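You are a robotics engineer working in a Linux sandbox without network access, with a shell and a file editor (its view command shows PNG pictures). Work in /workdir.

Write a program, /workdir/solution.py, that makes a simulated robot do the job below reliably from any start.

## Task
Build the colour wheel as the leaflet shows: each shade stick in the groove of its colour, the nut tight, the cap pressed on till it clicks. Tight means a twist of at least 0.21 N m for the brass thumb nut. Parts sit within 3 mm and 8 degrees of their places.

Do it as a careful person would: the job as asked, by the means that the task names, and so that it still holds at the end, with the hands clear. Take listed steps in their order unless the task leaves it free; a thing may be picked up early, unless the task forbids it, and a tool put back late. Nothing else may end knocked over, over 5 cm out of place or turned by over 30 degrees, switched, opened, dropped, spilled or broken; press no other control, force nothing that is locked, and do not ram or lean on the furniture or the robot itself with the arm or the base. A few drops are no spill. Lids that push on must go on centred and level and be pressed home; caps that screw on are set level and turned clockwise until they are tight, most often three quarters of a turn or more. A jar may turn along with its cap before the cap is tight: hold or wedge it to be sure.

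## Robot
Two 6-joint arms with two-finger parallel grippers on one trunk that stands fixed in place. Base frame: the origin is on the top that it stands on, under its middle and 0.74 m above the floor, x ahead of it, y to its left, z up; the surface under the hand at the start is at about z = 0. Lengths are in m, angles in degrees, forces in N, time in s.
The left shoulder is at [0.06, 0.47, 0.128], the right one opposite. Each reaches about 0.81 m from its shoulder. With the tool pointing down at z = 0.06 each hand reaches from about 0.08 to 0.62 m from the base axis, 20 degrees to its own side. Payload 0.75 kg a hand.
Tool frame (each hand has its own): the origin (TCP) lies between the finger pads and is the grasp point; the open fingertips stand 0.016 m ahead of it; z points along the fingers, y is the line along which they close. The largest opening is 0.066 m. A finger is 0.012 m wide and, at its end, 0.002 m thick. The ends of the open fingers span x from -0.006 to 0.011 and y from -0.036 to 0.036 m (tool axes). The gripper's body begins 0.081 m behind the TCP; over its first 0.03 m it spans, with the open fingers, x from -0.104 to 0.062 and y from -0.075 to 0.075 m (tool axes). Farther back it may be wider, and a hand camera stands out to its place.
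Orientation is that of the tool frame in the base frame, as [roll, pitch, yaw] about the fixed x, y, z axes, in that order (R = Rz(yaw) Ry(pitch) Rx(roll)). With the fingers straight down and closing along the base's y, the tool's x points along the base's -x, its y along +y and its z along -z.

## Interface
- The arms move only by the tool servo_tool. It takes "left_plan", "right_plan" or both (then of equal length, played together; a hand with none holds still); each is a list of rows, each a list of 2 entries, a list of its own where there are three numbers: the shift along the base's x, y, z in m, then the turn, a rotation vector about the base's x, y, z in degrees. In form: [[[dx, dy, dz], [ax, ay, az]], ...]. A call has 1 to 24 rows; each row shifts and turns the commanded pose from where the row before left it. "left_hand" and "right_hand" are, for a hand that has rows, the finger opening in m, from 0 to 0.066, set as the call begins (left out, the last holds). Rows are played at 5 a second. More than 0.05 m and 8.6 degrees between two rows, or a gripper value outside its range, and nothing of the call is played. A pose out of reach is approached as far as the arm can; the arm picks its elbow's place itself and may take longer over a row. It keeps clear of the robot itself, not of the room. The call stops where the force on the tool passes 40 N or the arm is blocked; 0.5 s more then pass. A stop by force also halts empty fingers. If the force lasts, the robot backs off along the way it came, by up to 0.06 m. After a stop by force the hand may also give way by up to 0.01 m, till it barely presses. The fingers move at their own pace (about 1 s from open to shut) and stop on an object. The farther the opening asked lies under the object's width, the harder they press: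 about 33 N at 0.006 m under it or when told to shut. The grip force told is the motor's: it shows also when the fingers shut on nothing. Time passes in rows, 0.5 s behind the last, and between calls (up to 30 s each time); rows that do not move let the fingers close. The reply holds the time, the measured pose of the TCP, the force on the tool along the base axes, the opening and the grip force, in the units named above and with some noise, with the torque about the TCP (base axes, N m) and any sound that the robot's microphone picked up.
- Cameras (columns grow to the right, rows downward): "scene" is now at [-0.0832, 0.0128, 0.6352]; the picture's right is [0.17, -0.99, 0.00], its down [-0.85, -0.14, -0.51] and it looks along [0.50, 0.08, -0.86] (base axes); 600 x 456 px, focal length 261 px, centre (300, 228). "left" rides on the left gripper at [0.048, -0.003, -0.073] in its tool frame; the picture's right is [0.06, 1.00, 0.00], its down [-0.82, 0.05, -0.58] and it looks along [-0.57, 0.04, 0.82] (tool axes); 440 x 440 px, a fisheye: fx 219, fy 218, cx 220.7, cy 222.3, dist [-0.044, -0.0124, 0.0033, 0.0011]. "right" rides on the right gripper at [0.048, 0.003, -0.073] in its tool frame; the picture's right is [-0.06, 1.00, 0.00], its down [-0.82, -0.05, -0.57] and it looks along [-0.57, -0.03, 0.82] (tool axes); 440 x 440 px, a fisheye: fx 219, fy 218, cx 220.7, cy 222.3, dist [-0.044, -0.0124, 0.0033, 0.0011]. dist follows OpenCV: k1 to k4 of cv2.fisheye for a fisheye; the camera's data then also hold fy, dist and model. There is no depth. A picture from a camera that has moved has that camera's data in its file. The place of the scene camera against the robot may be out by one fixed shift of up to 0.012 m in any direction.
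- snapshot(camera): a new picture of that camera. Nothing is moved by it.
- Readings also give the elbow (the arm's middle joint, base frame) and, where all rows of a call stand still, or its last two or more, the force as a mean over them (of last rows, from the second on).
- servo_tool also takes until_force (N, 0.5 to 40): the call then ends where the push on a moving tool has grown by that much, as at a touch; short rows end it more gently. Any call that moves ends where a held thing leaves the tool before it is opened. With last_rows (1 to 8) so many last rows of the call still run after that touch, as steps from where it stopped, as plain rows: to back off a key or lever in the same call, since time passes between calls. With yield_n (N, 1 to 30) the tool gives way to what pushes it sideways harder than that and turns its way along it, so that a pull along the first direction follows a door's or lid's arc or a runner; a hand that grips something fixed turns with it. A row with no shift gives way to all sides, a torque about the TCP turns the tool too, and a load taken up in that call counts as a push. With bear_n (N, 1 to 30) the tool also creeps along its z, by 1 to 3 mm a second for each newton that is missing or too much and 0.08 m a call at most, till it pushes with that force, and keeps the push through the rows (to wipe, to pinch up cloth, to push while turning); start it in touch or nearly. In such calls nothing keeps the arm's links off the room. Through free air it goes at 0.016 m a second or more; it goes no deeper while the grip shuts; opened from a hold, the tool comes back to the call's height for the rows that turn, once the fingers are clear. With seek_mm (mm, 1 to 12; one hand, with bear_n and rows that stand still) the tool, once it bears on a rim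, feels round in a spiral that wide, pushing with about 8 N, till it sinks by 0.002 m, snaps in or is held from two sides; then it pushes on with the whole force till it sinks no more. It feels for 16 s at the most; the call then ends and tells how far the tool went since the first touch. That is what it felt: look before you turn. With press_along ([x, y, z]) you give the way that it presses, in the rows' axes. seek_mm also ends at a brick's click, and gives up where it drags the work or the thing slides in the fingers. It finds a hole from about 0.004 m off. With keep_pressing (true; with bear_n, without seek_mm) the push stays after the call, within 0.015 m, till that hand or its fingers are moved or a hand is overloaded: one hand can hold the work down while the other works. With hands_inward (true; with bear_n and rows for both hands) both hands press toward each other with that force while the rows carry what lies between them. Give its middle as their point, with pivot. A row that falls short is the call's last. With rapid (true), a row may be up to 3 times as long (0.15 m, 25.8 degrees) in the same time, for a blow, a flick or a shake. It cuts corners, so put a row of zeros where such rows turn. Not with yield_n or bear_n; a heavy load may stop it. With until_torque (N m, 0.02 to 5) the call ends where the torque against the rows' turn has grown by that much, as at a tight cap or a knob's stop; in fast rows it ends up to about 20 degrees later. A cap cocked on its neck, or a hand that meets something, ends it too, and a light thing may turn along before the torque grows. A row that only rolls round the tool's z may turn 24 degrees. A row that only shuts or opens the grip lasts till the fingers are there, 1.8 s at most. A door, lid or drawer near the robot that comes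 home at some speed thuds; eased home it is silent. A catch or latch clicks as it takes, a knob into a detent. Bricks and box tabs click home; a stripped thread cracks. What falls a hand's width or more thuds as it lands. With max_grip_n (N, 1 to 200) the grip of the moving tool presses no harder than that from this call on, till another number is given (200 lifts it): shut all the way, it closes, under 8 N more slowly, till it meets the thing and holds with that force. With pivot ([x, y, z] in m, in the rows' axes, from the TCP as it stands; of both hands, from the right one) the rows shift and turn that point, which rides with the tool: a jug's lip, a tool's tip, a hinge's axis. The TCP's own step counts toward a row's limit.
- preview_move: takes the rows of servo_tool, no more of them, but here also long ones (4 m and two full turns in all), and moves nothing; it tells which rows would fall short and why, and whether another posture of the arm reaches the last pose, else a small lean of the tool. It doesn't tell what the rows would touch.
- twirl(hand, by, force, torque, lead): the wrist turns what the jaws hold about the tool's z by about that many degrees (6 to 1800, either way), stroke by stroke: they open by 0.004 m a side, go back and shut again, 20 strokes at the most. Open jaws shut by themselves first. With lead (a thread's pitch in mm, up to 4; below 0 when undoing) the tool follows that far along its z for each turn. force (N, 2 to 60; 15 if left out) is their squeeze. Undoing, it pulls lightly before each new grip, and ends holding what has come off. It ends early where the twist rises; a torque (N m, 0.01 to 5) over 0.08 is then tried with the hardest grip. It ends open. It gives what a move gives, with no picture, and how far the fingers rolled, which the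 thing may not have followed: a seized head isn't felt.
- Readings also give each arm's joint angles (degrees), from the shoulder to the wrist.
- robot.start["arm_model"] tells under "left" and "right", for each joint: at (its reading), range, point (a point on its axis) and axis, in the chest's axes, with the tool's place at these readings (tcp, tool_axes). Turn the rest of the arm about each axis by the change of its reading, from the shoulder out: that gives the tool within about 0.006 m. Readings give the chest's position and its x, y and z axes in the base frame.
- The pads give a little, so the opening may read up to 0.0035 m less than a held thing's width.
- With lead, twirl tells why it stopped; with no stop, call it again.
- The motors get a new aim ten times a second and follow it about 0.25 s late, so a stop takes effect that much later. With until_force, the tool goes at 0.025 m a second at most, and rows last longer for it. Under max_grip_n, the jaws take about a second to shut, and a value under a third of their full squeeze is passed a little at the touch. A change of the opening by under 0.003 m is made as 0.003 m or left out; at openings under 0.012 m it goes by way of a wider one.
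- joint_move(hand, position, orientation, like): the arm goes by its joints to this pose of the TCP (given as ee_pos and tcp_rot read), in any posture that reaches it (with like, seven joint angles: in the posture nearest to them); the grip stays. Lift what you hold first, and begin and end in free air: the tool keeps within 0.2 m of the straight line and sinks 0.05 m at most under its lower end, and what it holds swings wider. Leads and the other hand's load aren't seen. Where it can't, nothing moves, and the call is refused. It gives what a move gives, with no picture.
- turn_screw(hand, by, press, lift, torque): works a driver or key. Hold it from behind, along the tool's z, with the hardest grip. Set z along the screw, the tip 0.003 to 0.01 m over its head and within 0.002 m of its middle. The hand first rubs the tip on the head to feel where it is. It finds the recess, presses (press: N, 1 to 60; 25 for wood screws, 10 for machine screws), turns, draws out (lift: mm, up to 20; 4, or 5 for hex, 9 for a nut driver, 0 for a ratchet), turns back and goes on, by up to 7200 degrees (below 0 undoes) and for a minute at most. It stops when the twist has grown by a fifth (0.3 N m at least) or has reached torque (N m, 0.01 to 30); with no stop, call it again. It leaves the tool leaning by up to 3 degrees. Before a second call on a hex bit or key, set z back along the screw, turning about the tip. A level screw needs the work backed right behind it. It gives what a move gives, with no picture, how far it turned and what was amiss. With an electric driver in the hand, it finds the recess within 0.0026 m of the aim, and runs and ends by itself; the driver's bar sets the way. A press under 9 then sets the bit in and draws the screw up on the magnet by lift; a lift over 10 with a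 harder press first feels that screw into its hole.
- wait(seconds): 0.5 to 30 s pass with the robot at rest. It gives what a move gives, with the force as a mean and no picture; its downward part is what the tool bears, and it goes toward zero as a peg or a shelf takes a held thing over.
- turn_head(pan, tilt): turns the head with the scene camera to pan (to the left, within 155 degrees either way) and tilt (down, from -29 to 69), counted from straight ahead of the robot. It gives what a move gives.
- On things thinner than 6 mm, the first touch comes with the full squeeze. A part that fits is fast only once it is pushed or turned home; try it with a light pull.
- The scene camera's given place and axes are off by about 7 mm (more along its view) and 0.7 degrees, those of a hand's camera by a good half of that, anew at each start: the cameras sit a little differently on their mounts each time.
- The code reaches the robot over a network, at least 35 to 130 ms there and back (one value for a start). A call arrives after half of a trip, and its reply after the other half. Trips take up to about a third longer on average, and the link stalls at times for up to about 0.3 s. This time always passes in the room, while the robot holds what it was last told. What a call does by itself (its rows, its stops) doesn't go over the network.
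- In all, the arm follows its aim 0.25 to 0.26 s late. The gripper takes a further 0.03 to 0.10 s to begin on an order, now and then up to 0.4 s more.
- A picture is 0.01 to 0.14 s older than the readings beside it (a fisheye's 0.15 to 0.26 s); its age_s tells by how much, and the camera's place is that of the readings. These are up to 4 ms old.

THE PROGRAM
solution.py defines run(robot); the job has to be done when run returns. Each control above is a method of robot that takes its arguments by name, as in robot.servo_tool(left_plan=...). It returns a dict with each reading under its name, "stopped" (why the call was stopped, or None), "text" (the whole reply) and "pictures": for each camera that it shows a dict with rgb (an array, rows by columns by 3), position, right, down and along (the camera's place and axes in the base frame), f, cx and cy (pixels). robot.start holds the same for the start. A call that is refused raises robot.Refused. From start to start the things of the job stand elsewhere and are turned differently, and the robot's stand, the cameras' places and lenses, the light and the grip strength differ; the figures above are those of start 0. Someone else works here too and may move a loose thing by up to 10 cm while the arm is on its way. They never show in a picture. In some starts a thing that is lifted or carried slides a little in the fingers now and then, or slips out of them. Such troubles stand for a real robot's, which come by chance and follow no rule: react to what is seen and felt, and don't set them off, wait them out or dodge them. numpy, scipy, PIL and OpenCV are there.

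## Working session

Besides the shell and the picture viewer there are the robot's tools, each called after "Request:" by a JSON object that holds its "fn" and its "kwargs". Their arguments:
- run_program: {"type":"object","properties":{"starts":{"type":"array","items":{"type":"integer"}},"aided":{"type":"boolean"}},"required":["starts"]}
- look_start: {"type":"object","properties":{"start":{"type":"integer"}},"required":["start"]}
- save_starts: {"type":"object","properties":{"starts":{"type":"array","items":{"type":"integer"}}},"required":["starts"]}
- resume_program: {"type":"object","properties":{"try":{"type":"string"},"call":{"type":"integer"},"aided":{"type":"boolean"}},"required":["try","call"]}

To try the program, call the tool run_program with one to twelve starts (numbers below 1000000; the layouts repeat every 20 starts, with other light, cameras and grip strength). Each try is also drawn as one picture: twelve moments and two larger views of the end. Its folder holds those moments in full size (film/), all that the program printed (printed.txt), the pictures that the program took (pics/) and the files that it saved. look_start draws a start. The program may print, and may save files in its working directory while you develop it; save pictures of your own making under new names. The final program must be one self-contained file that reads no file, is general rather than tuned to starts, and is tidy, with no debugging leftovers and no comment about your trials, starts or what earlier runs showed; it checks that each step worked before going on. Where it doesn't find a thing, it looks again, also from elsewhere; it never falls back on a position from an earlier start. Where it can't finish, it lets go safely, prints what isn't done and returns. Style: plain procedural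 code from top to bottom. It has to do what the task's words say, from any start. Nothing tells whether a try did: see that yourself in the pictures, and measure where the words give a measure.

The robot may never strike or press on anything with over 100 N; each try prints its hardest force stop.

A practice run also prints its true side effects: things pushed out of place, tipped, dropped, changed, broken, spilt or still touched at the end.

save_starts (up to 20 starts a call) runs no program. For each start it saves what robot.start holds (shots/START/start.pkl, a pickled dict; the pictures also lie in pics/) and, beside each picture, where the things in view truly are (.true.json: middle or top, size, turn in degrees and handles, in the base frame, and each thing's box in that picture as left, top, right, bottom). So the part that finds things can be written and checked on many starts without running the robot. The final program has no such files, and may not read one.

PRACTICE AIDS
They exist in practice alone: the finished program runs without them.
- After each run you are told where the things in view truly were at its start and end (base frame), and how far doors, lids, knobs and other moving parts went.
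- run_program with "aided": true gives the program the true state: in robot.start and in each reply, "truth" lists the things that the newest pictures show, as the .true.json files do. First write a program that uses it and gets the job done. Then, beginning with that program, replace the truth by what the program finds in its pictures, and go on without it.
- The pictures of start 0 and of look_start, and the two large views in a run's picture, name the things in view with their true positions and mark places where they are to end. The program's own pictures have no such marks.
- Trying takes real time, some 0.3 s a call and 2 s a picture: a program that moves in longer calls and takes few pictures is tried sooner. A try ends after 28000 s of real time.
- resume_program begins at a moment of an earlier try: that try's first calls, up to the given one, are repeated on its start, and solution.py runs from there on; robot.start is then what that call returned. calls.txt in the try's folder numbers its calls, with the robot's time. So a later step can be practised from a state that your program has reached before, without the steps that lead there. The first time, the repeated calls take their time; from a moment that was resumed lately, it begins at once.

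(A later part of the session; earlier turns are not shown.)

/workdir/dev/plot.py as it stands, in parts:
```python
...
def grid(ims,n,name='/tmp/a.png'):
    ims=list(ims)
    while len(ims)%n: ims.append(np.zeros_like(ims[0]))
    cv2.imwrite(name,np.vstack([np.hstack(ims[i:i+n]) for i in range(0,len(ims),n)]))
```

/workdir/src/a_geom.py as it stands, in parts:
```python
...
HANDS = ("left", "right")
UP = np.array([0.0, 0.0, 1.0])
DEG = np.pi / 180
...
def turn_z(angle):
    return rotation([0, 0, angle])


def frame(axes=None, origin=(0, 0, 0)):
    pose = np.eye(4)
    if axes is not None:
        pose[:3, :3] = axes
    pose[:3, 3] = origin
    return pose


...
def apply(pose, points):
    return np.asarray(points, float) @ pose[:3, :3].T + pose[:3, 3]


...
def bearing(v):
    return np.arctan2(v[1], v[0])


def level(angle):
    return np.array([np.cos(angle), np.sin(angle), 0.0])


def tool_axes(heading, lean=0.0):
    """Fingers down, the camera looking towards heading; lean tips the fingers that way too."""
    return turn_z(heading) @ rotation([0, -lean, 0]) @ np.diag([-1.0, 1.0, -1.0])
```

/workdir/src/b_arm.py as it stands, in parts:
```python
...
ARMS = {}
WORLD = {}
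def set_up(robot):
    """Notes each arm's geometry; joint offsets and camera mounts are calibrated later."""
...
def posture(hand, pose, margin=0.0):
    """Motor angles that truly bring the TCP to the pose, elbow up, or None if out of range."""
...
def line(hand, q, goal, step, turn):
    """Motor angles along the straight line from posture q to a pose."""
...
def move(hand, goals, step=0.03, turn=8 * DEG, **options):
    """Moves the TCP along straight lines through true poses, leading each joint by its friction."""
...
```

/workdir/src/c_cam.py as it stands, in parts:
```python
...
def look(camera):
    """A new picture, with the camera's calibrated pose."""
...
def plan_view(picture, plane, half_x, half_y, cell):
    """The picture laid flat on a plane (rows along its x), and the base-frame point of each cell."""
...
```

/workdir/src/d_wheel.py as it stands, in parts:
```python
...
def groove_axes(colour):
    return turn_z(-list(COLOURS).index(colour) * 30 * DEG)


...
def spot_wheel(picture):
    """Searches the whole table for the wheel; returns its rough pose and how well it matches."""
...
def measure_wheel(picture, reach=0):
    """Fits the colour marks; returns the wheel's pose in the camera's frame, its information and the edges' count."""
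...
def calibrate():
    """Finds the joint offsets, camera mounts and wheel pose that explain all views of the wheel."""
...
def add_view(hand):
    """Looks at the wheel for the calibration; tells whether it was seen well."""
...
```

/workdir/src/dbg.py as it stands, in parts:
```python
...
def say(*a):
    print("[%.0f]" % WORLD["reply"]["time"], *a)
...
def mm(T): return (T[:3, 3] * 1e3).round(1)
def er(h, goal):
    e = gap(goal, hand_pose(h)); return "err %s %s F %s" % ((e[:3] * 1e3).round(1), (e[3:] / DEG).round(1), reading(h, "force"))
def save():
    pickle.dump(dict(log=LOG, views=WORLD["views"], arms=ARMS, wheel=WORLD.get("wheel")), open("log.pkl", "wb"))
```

View /tmp/a.png

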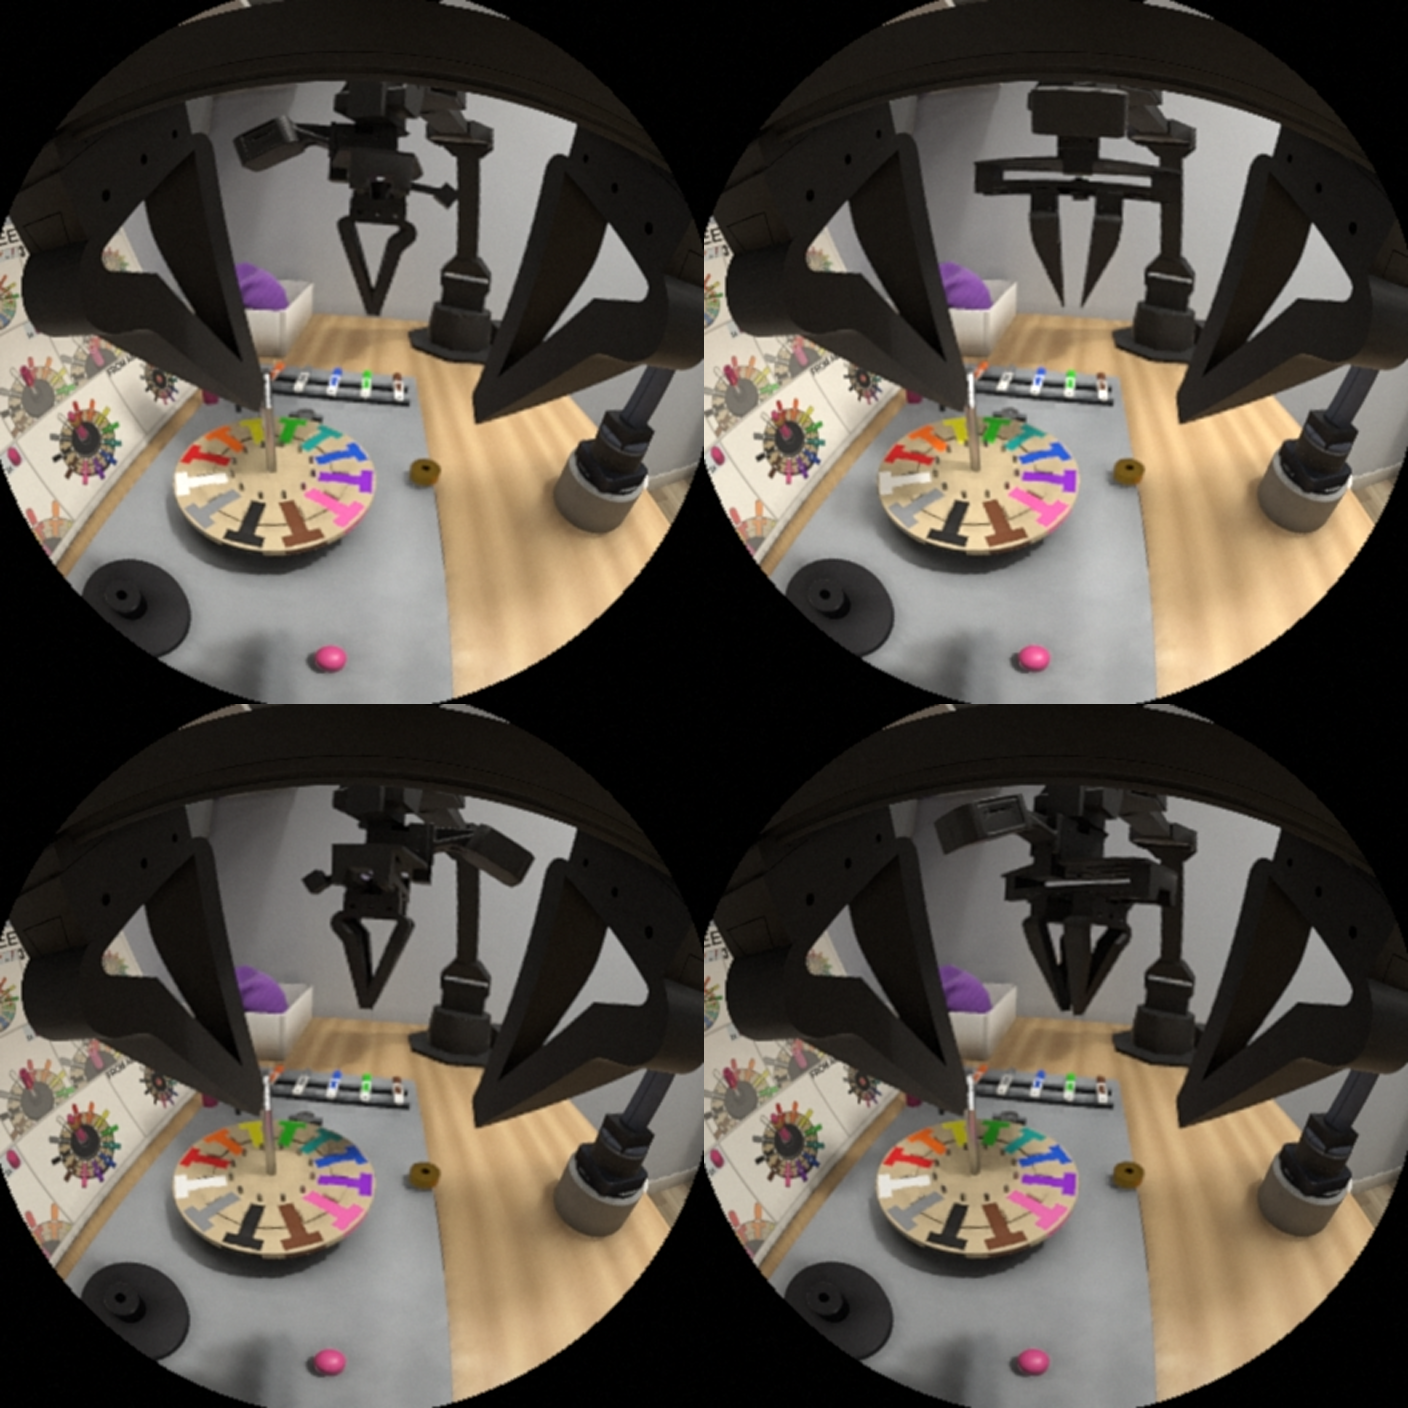

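```bash
cd /workdir; python -c "
import pickle,json,numpy as np
s=pickle.load(open('shots/0/start.pkl','rb'))
print(s['arm_model']['right']['range'])
for i in range(20):
    t=json.load(open('shots/%d/pics/000_scene.true.json'%i))['things']
    d={x['name']:x for x in t}
    w=d['wheel stand']; c=np.array(w['centre'])
    f=lambda n:(d[n]['centre'][:2] if n in d else None)
    print(i,c[:2],w['yaw'],'L %.3f R %.3f'%(np.hypot(c[0]-.06,c[1]-.47),np.hypot(c[0]-.06,c[1]+.47)),'cover',f('black wheel cover'),'sleeve',f('pink grip sleeve'),'washer',f('wide washer'),'brown',f('brown shade stick'),'yellow',f('yellow shade stick'))
"
cat > src/x2.py <<'EOF'
def park(hand):
    s = 1 if hand == "left" else -1
    move(hand, frame(tool_axes(0), [0.22, s * 0.3, 0.22]))
def calib():
    park("left"); park("right")
    WORLD["wheel"], sc = spot_wheel(look("scene")); say("wheel", mm(WORLD["wheel"]), bearing(WORLD["wheel"][:3, 0]) / DEG, sc)
    for hand in HANDS:
        for turn, back, z, lean in ((0, .11, .19, 0), (0, .03, .19, 25), (-50, .11, .17, 0), (-65, .1, .11, 0), (0, .1, .1, 0), (0, .12, .11, -15), (0, .08, .11, 25), (60, .1, .11, 0), (50, .07, .16, 15)):
            c = WORLD["wheel"][:3, 3]
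            a = bearing(c - ARMS[hand]["shoulder"]) + turn * DEG
            g = frame(tool_axes(a, lean * DEG), np.r_[c[:2], z] - back * level(a))
            if posture(hand, g) is None: say("skip"); continue
            move(hand, g, rest=1)
            ok = add_view(hand); t = time.time(); e = er(hand, g); fit = calibrate()
        say(hand, ok, e, "cost %.1f" % fit.cost, ARMS[hand]["offsets"] / DEG, mm(ARMS[hand]["mount"]), mm(WORLD["wheel"]), round(time.time() - t, 1))
        park(hand)
def shot(h, tag, p, heading, lean=0):
    WORLD["tag"] = tag
    g = frame(tool_axes(heading * DEG, lean * DEG), p)
    if posture(h, g) is None: say("skip", tag); return
    move(h, g, rest=2); look(h)
def run(robot):
    set_up(robot)
    try:
        calib()
        look("scene")
        h = "right"
        shot(h, "rack", [0.29, -0.24, 0.12], -90)
        shot(h, "stick", [0.247, -0.252, 0.06], -90)
        shot(h, "stick", [0.247, -0.252, 0.034], -90)
        shot(h, "stick", [0.247, -0.26, 0.06], -90)
        shot(h, "stick", [0.247, -0.235, 0.05], 0)
        shot(h, "stickside", [0.19, -0.225, 0.04], 0, 35)
        shot(h, "stick", [0.247, -0.252, 0.07], 90)
        shot(h, "stick", [0.247, -0.252, 0.036], 90)
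        shot(h, "washer", [0.316, -0.136, 0.07], 45)
        shot(h, "washer", [0.316, -0.136, 0.04], 0)
        shot(h, "washer", [0.316, -0.14, 0.045], 90, 30)
        shot(h, "sleeve", [0.42, -0.17, 0.08], 30)
        shot(h, "sleeve", [0.42, -0.17, 0.05], 30, 30)
        shot(h, "up", [0.3, -0.15, 0.16], 45)
        shot(h, "nut", [0.21, -0.02, 0.16], 70)
        shot(h, "nut", [0.19, -0.04, 0.05], 70)
        shot(h, "nut", [0.18, -0.07, 0.04], 70, 30)
        shot(h, "up", [0.27, -0.08, 0.17], 60)
        shot(h, "post", [0.319, 0.0, 0.16], 60)
        shot(h, "post", [0.305, -0.02, 0.145], 60, 30)
        shot(h, "pins", [0.28, -0.06, 0.10], 60)
        shot(h, "pins", [0.28, -0.06, 0.07], 60)
        shot(h, "pins", [0.28, -0.06, 0.065], 60, 30)
        shot(h, "up", [0.26, -0.1, 0.12], 60)
        shot(h, "pins", [0.319, -0.095, 0.10], -90)
        shot(h, "pins", [0.319, -0.095, 0.068], -90)
        shot(h, "up", [0.319, -0.095, 0.13], -90)
        park(h)
        h = "left"
        shot(h, "cover", [0.38, 0.16, 0.10], -45)
        shot(h, "cover", [0.38, 0.16, 0.055], -45)
        shot(h, "cover", [0.36, 0.18, 0.055], -45, 30)
        shot(h, "cap", [0.25, 0.16, 0.08], -60)
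        shot(h, "cap", [0.25, 0.16, 0.045], -60)
        shot(h, "cap", [0.24, 0.18, 0.045], -60, 30)
        shot(h, "up", [0.3, 0.28, 0.1], 0)
        shot(h, "white", [0.303, 0.282, 0.05], 90)
        shot(h, "black", [0.391, 0.282, 0.05], 90)
        park(h)
    except Exception:
        traceback.print_exc()
    save()
EOF
cat src/a_geom.py src/b_arm.py src/c_cam.py src/d_wheel.py src/dbg.py src/x2.py > solution.py
```

```text
[[-175.0, 175.0], [-104.0, 70.0], [0.0, 0.0], [2.0, 178.0], [-175.0, 175.0], [-105.0, 126.0], [-175.0, 175.0]]
0 [0.319 0.002] -91.0 L 0.535 R 0.538 cover [0.393, 0.147] sleeve [0.446, -0.154] washer [0.316, -0.136] brown [0.203, -0.223] yellow [0.215, 0.256]
1 [ 0.365 -0.002] -90.0 L 0.562 R 0.559 cover [0.435, 0.145] sleeve [0.494, -0.089] washer [0.365, -0.14] brown [0.255, -0.23] yellow [0.255, 0.25]
2 [ 0.365 -0.002] -90.0 L 0.562 R 0.559 cover [0.435, 0.145] sleeve [0.489, -0.051] washer [0.365, -0.14] brown [0.255, -0.23] yellow [0.255, 0.25]
3 [ 0.283 -0.021] 86.0 L 0.539 R 0.501 cover [0.326, 0.129] sleeve [0.362, -0.155] washer [0.265, -0.14] brown [0.155, -0.23] yellow [0.155, 0.25]
4 [0.234 0.044] -4.0 L 0.460 R 0.543 cover [0.408, 0.134] sleeve [0.429, 0.037] washer [0.315, -0.14] brown [0.205, -0.23] yellow [0.205, 0.25]
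5 [ 0.365 -0.052] -90.0 L 0.605 R 0.517 cover [0.435, 0.095] sleeve [0.426, -0.165] washer [0.365, -0.19] brown [0.255, -0.28] yellow [0.255, 0.2]
6 [ 0.265 -0.052] -90.0 L 0.561 R 0.466 cover [0.335, 0.095] sleeve [0.421, -0.163] washer [0.265, -0.19] brown [0.155, -0.28] yellow [0.155, 0.2]
7 [0.193 0.003] 75.0 L 0.486 R 0.491 cover [0.392, 0.061] sleeve [0.361, -0.095] washer [0.315, -0.14] brown [0.205, -0.23] yellow [0.205, 0.25]
8 [ 0.315 -0.002] -90.0 L 0.536 R 0.533 cover [0.385, 0.145] sleeve [0.449, -0.029] washer [0.315, -0.14] brown [0.205, -0.229] yellow [0.205, 0.25]
9 [ 0.365 -0.052] -90.0 L 0.605 R 0.517 cover [0.435, 0.095] sleeve [0.503, -0.164] washer [0.365, -0.19] brown [0.255, -0.28] yellow [0.255, 0.2]
10 [ 0.267 -0.024] 158.0 L 0.536 R 0.492 cover [0.435, 0.095] sleeve [0.472, 0.024] washer [0.365, -0.19] brown [0.255, -0.279] yellow [0.255, 0.2]
11 [ 0.178 -0.008] 13.0 L 0.492 R 0.477 cover [0.385, 0.145] sleeve [0.402, -0.025] washer [0.315, -0.14] brown [0.205, -0.229] yellow [0.205, 0.25]
12 [0.37  0.007] -90.0 L 0.557 R 0.569 cover [0.44, 0.154] sleeve [0.501, -0.026] washer [0.37, -0.131] brown [0.26, -0.221] yellow [0.26, 0.258]
13 [0.27  0.002] -91.0 L 0.513 R 0.517 cover [0.342, 0.148] sleeve [0.338, -0.122] washer [0.268, -0.136] brown [0.157, -0.224] yellow [0.163, 0.255]
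14 [ 0.332 -0.012] -78.0 L 0.553 R 0.533 cover [0.385, 0.145] sleeve [0.473, -0.086] washer [0.315, -0.14] brown [0.205, -0.23] yellow [0.205, 0.25]
15 [ 0.315 -0.002] -90.0 L 0.536 R 0.533 cover [0.385, 0.145] sleeve [0.444, -0.101] washer [0.315, -0.14] brown [0.205, -0.229] yellow [0.205, 0.25]
16 [ 0.265 -0.002] -90.0 L 0.515 R 0.511 cover [0.335, 0.145] sleeve [0.372, -0.101] washer [0.265, -0.14] brown [0.155, -0.23] yellow [0.155, 0.25]
17 [0.317 0.002] -89.0 L 0.534 R 0.537 cover [0.386, 0.15] sleeve [0.425, -0.043] washer [0.319, -0.136] brown [0.21, -0.227] yellow [0.205, 0.252]
18 [ 0.252 -0.034] -69.0 L 0.539 R 0.476 cover [0.469, -0.004] sleeve [0.442, -0.097] washer [0.365, -0.19] brown [0.255, -0.279] yellow [0.255, 0.2]
19 [ 0.265 -0.052] -90.0 L 0.561 R 0.466 cover [0.335, 0.095] sleeve [0.4, -0.066] washer [0.265, -0.19] brown [0.155, -0.279] yellow [0.155, 0.2]
```

Request:
{"fn": "run_program", "kwargs": {"starts": [0], "aided": true}}

```text
start 0: the program ran to its end; ended at 152 s after 116 calls; force stops 0; side effects: none; picture: runs/008_start0/film.png
truly, at the start (base frame, m): wheel stand middle [0.319, 0.002, 0.071], turned -91.0 degrees; red shade stick middle [0.347, 0.253, 0.019], turned 89.0 degrees; orange shade stick middle [0.379, -0.227, 0.019], turned -91.0 degrees; yellow shade stick middle [0.215, 0.256, 0.019], turned 89.0 degrees; green shade stick middle [0.247, -0.224, 0.019], turned -91.0 degrees; teal shade stick middle [0.435, 0.251, 0.019], turned 89.0 degrees; blue shade stick middle [0.291, -0.225, 0.019], turned -91.0 degrees; purple shade stick middle [0.259, 0.255, 0.019], turned 89.0 degrees; pink shade stick middle [0.423, -0.228, 0.019], turned -91.0 degrees; brown shade stick middle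 [0.203, -0.223, 0.019], turned -91.0 degrees; black shade stick middle [0.391, 0.252, 0.019], turned 89.0 degrees; grey shade stick middle [0.335, -0.226, 0.019], turned -91.0 degrees; white shade stick middle [0.303, 0.254, 0.019], turned 89.0 degrees; black wheel cover middle [0.393, 0.147, 0.019], turned -91.0 degrees; pink grip sleeve middle [0.446, -0.154, 0.026], turned 139.0 degrees; wide washer middle [0.316, -0.136, 0.017], turned -91.0 degrees
truly, at the end (base frame, m): wheel stand middle [0.319, 0.002, 0.071], turned -91.0 degrees; red shade stick middle [0.347, 0.253, 0.019], turned 89.0 degrees; orange shade stick middle [0.379, -0.227, 0.019], turned -91.0 degrees; yellow shade stick middle [0.215, 0.256, 0.019], turned 89.0 degrees; green shade stick middle [0.247, -0.224, 0.019], turned -91.0 degrees; teal shade stick middle [0.435, 0.251, 0.019], turned 89.0 degrees; blue shade stick middle [0.291, -0.225, 0.019], turned -91.0 degrees; purple shade stick middle [0.259, 0.255, 0.019], turned 89.0 degrees; pink shade stick middle [0.423, -0.228, 0.019], turned -91.0 degrees; brown shade stick middle [0.168, -0.193, 0.014], turned -171.0 degrees; black shade stick middle [0.391, 0.252, 0.019], turned 89.0 degrees; grey shade stick middle [0.335, -0.226, 0.019], turned -91.0 degrees; white shade stick middle [0.303, 0.254, 0.019], turned 89.0 degrees; black wheel cover middle [0.393, 0.147, 0.019], turned -91.0 degrees; pink grip sleeve middle [0.446, -0.154, 0.026], turned 139.0 degrees; wide washer middle [0.316, -0.136, 0.017], turned -91.0 degrees
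[4] wheel [325.   5.  48.] -5.999999999999997 0.912497
[26] left True err [0.3 1.2 2.2] [0.2 0.3 0. ] F [  5.1 -13.1   0.9] cost 22.4 [-0.    0.55 -0.22 -3.94 -0.52  4.19] [ 48.7   2.3 -81.2] [331.3   9.7  45.7] 0.2
[53] right True err [-0.8 -0.4  1.9] [ 0.7 -0.4  0.3] F [11.3 14.9  1.8] cost 48.6 [-1.08  0.25 -0.18  1.77  1.55  0.65] [ 42.4  -2.4 -75.4] [317.5   1.6  47.4] 0.3
```

```bash
cd /workdir; cat src/a_geom.py src/b_arm.py src/c_cam.py src/d_wheel.py > dev/lib.py; cat > dev/ld.py <<'EOF'
import pickle, sys, cv2, numpy as np
sys.path.insert(0,'/workdir')
from dev.plot import grid, plot
np.set_printoptions(precision=2, suppress=True, linewidth=220)
def load(run):
    import glob
    f=glob.glob('/workdir/runs/%s*/log.pkl'%run)[0]
    D=pickle.load(open(f,'rb'))
    for e in D['log']:
        e['pic']['image']=e['pic']['rgb'].astype(np.float32)
    return D
def bgr(im,s=1,txt=None):
    im=np.clip(im,0,255).astype(np.uint8)[...,::-1]
    im=np.ascontiguousarray(cv2.resize(im,None,fx=s,fy=s,interpolation=cv2.INTER_CUBIC) if s!=1 else im)
    if txt is not None: cv2.putText(im,str(txt),(3,14),0,0.5,(0,255,255),1,cv2.LINE_AA)
    return im
EOF
python -c "
from dev.ld import *
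D=load('008');L=D['log']
ims=[bgr(e['pic']['rgb'],1,'%d %s'%(i,e['tag'])) for i,e in enumerate(L) if e['tag'] and e['tag']!='up']
print(len(ims))
grid(ims[:12],4,'/tmp/a.png');grid(ims[12:24],4,'/tmp/b.png');grid(ims[24:],4,'/tmp/c.png')
"
```

```text
31
```

View /tmp/a.png

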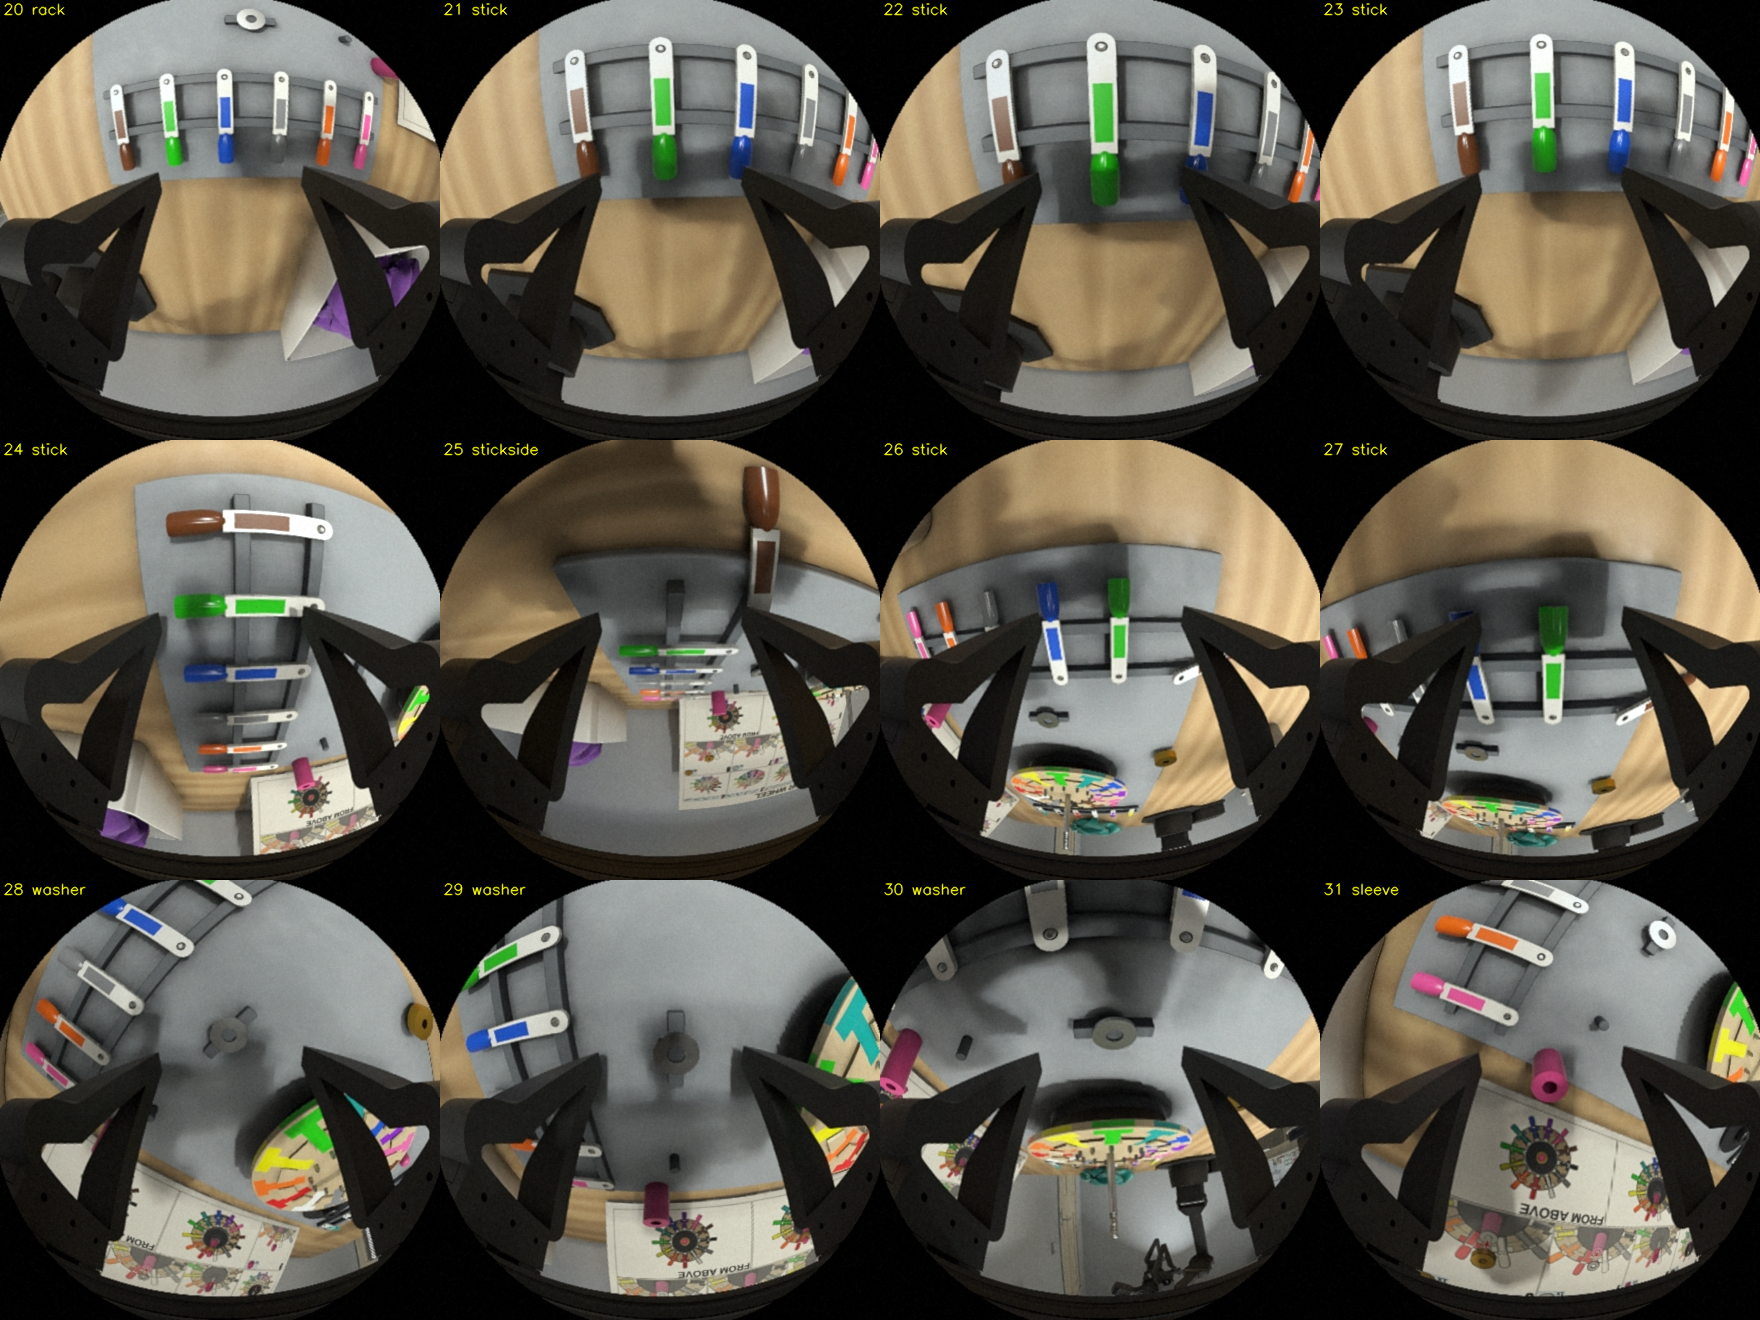

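View /tmp/b.png

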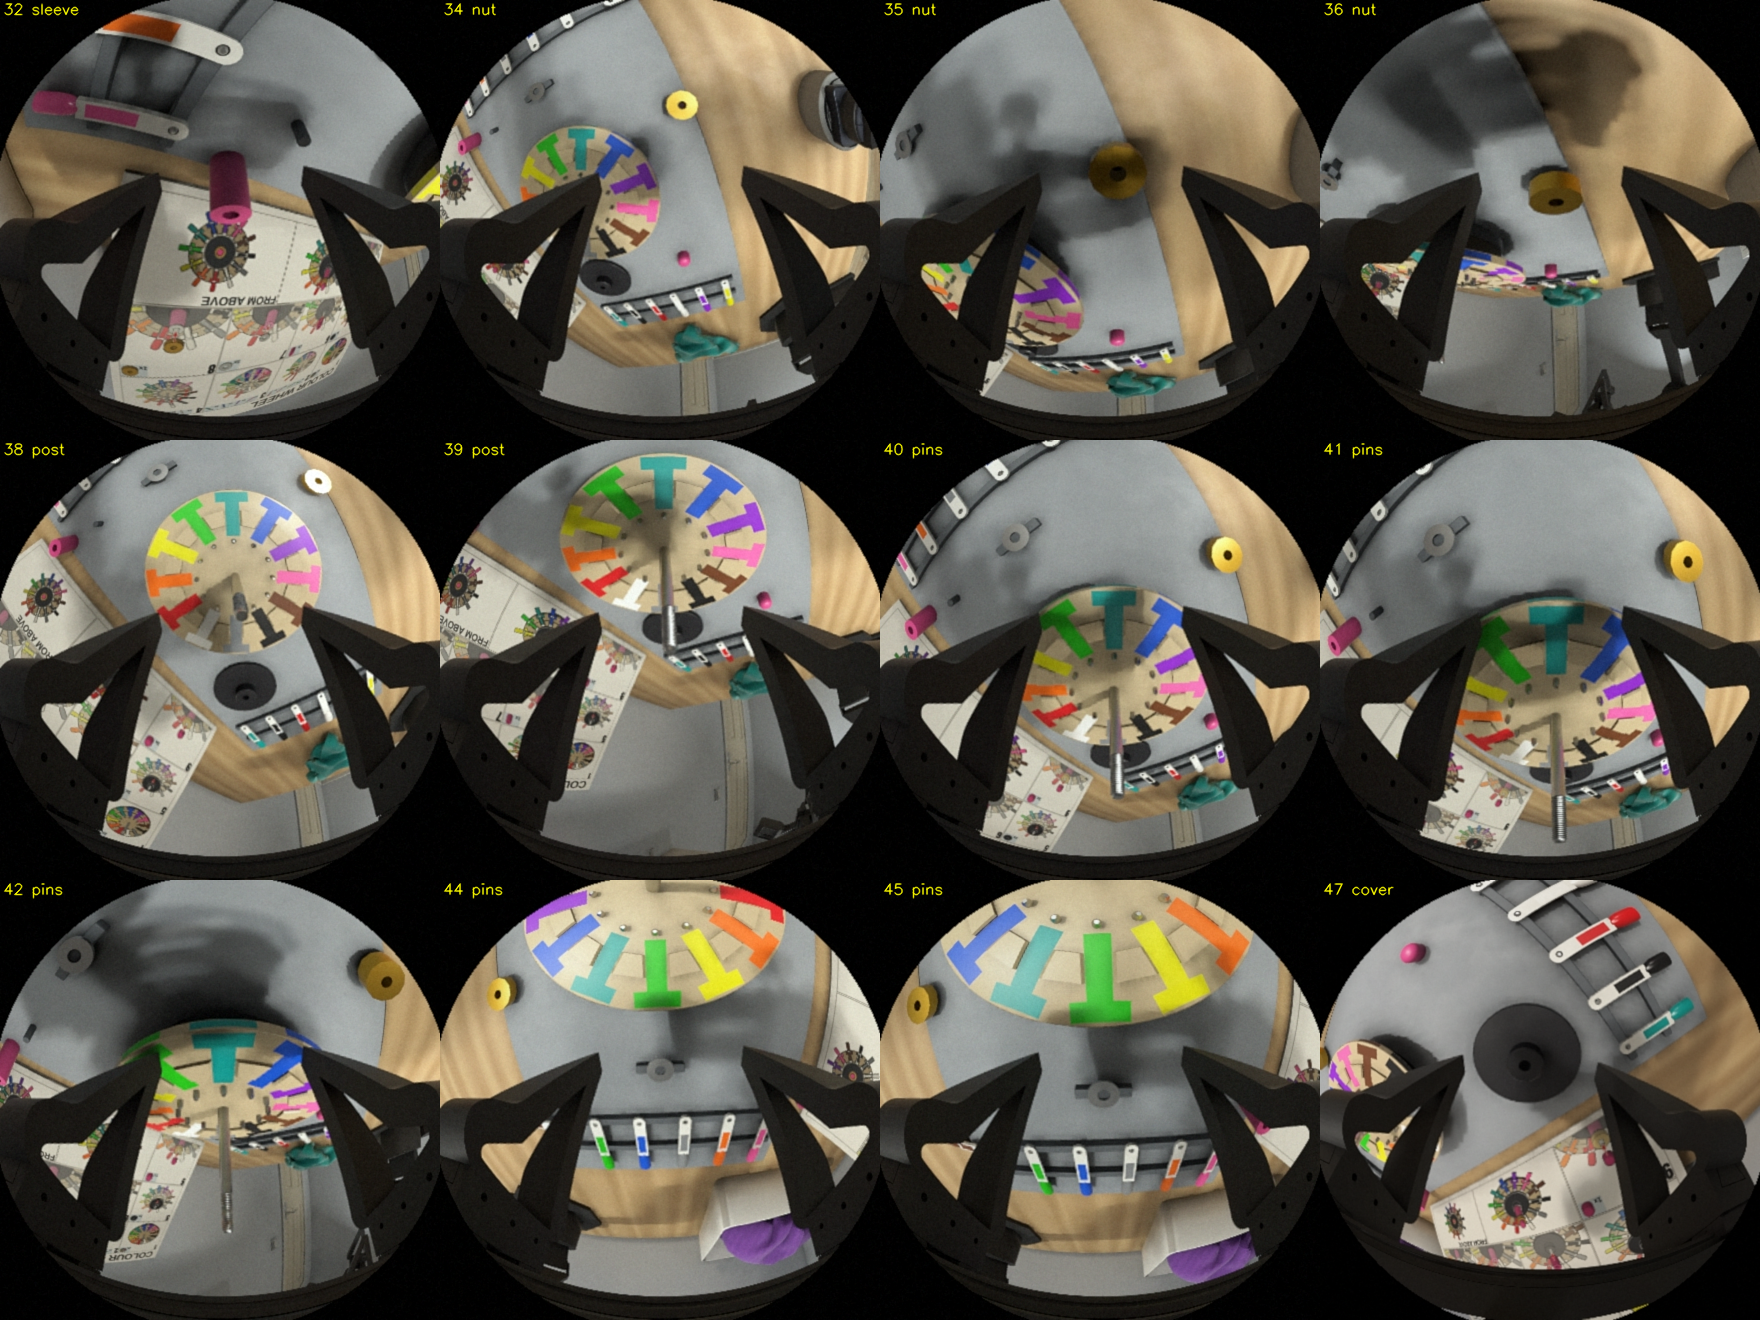

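View /tmp/c.png

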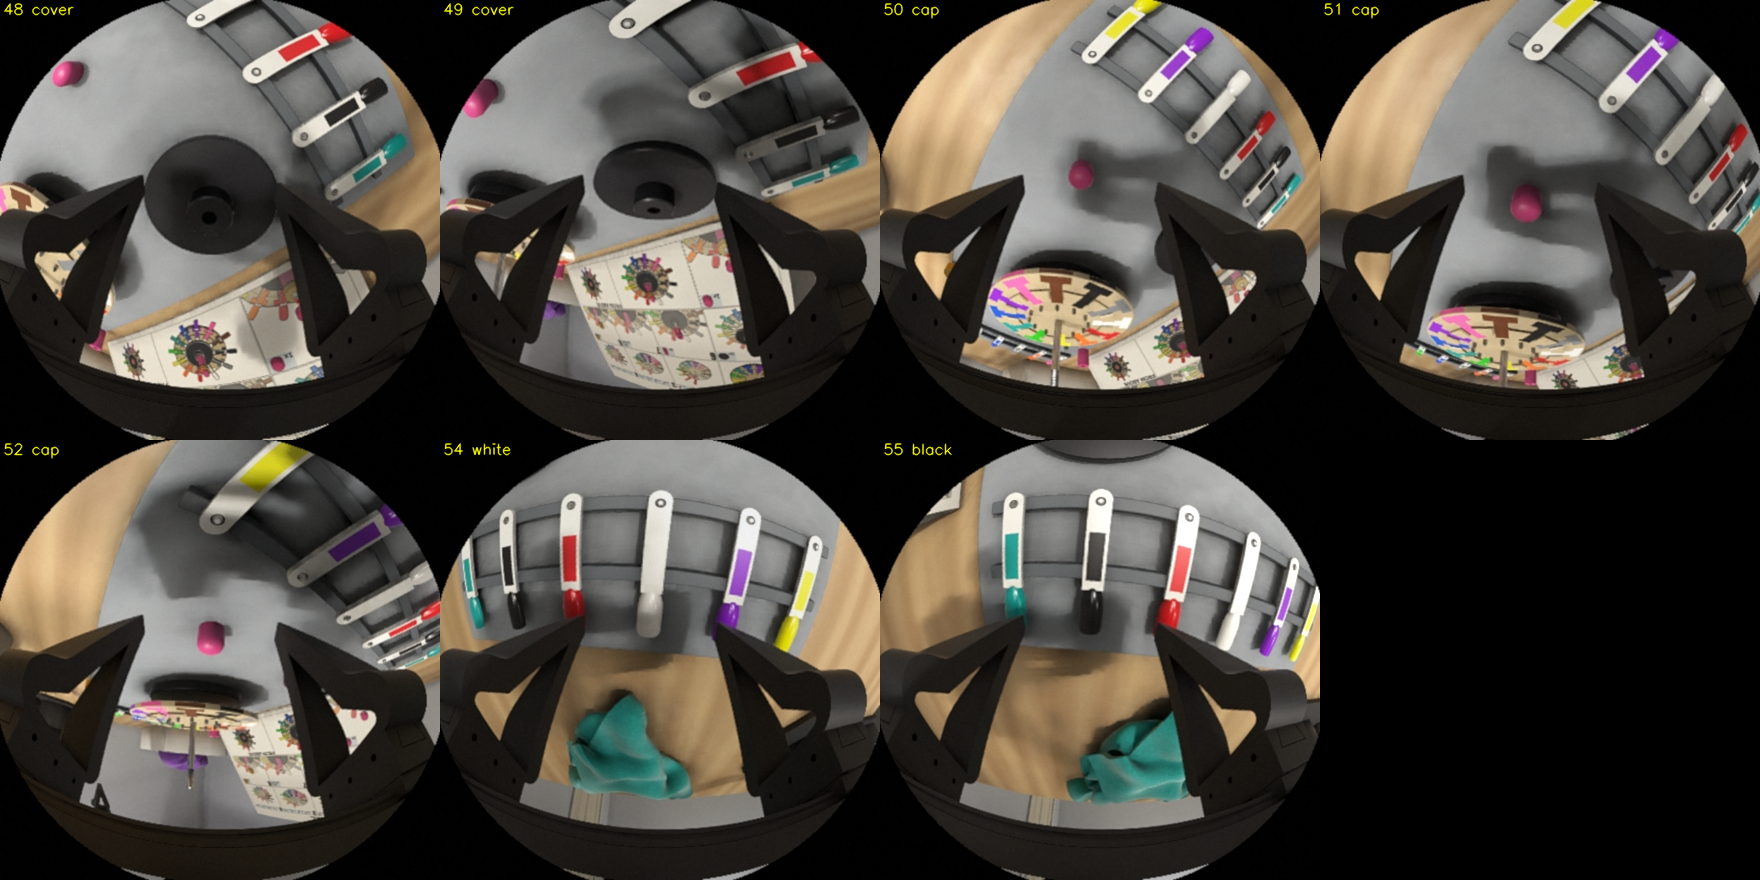

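```bash
cd /workdir; cat > dev/m1.py <<'EOF'
from dev.ld import *
from dev.lib import *
D=load('008');L=D['log']
def pv(i,c,hx,hy,cell,R=None,gain=1,tick=5):
    f,_=plan_view(L[i]['pic'],frame(R,c),hx,hy,cell)
    im=bgr(255*np.clip(f*gain/255,0,1)**0.8,1,i)
    h,w=im.shape[:2]
    for k in np.arange(-200,200,tick):
        x=int(round(w/2-.5+k*1e-3/cell)); y=int(round(h/2-.5+k*1e-3/cell)); l=14 if k==0 else 9 if k%10==0 else 4
        cv2.line(im,(x,h-1),(x,h-1-l),(0,0,255)); cv2.line(im,(w-1,y),(w-1-l,y),(0,0,255))
    return im
if __name__=='__main__':
    R=turn_z(-1*DEG)
    ims=[pv(i,[0.247,-0.224,0.0195],0.011,0.046,0.00007,R,g,1) for i,g in ((22,1),(21,1),(24,1),(27,1))]
    grid(ims,1)
EOF
python -m dev.m1
```

```text
(no output)
```

View /tmp/a.png

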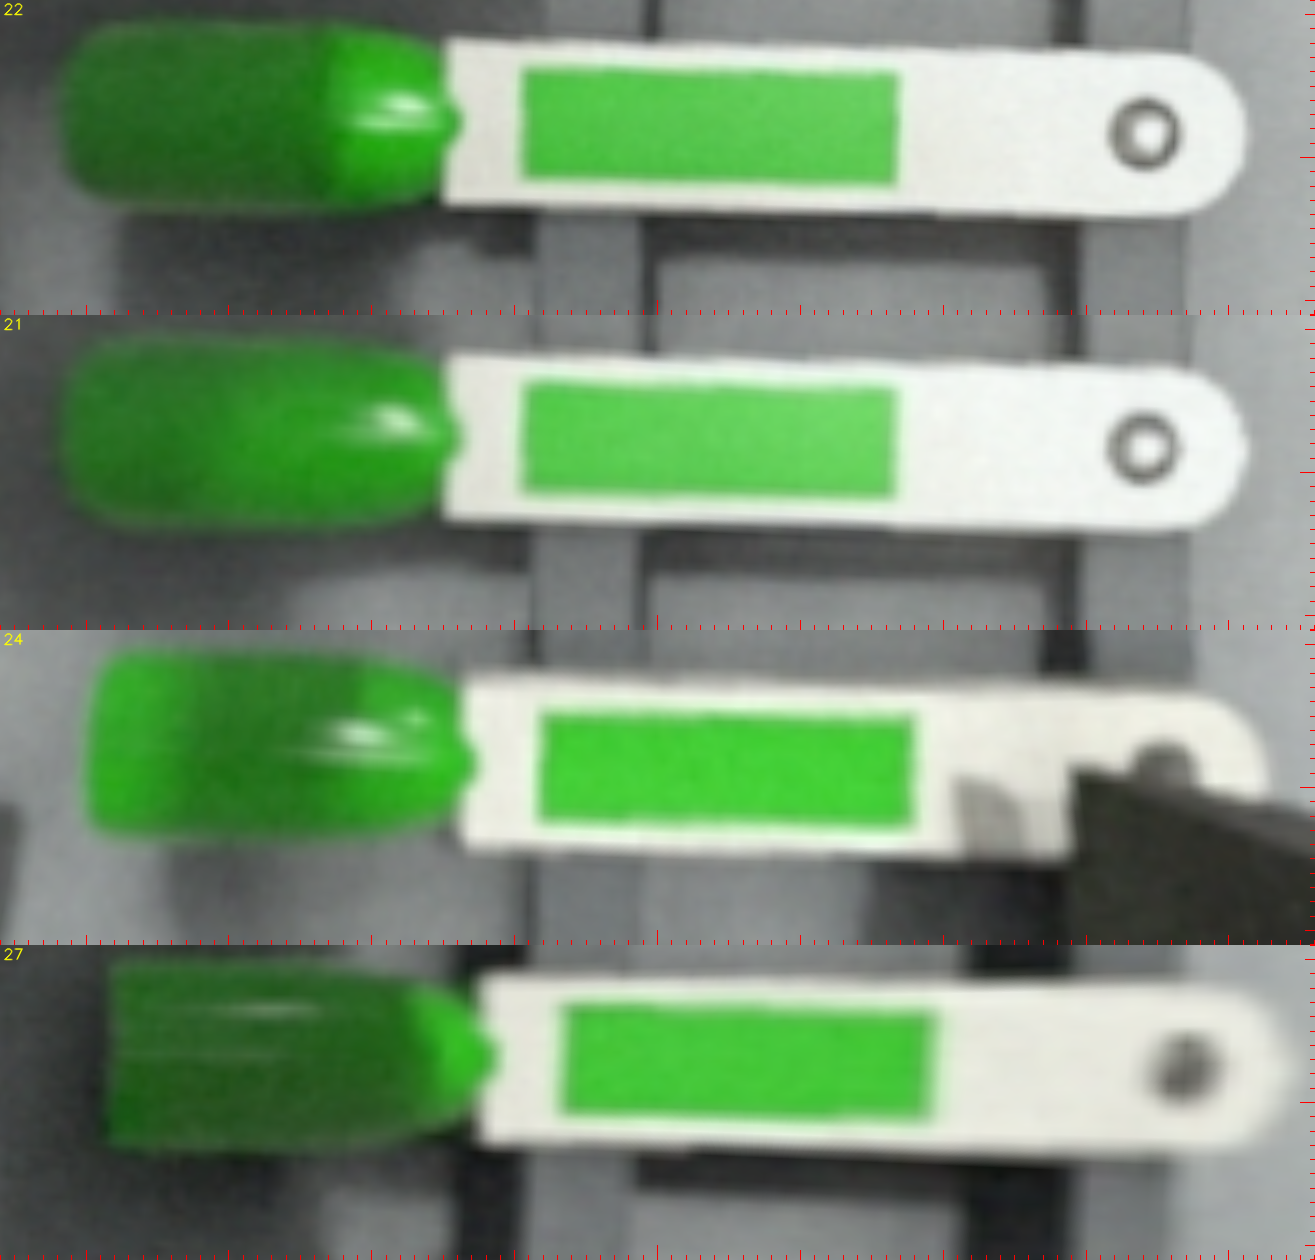

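```bash
cd /workdir; cat > dev/m2.py <<'EOF'
from dev.m1 import *
W=D['wheel']
def side(i,c,hz,hy,cell,gain=1):
    # vertical plane through c facing the camera; rows go down
    p=L[i]['pic']; d=np.asarray(c)-p['pose'][:3,3]; a=bearing(d)
    R=np.array([-UP,level(a-np.pi/2),np.cross(-UP,level(a-np.pi/2))]).T
    print(i,'elev',np.arctan2(-d[2],np.hypot(*d[:2]))/DEG, np.linalg.norm(d))
    return pv(i,c,hz,hy,cell,R,gain,1)
if __name__=='__main__':
    ims=[]
    def wl(i):
        WORLD['wheel']=W; p=L[i]['pic']; T,inf,n=measure_wheel(p,8); T=p['pose']@T; print(i,T[:3,3]*1e3,n); return T
    for i,col in ((45,'green'),(44,'green'),(38,'teal')):
        T=wl(i)@frame(groove_axes(col)); ims.append(pv(i,apply(T,[0.032,0,0]),0.02,0.02,0.0001,T[:3,:3],1,1))
    T=wl(42)@frame(groove_axes('teal')); ims.append(side(42,apply(T,[0.032,0,0]),0.02,0.02,0.0001,1.5))
    for i in (41,42,39,38):
        T=wl(i); ims.append(side(i,apply(T,[0,0,0.075]),0.02,0.02,0.0001,1.3))
    grid(ims,4)
EOF
python -m dev.m2
```

```text
45 [318.36   1.17  46.69] 91
44 [318.37   0.91  46.73] 109
38 [317.13   1.77  46.87] 311
42 [317.46   1.49  47.4 ] 188
42 elev 28.931636258949485 0.1299561464770471
41 [317.56   1.84  47.24] 241
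41 elev 11.551113991831528 0.11888515237957052
42 [317.46   1.49  47.4 ] 188
42 elev -4.722685826179982 0.14640269592272295
39 [317.5    1.82  47.36] 344
39 elev 33.12593442334922 0.11875946471016036
38 [317.13   1.77  46.87] 311
38 elev 68.72723363164714 0.12215647158216136
```

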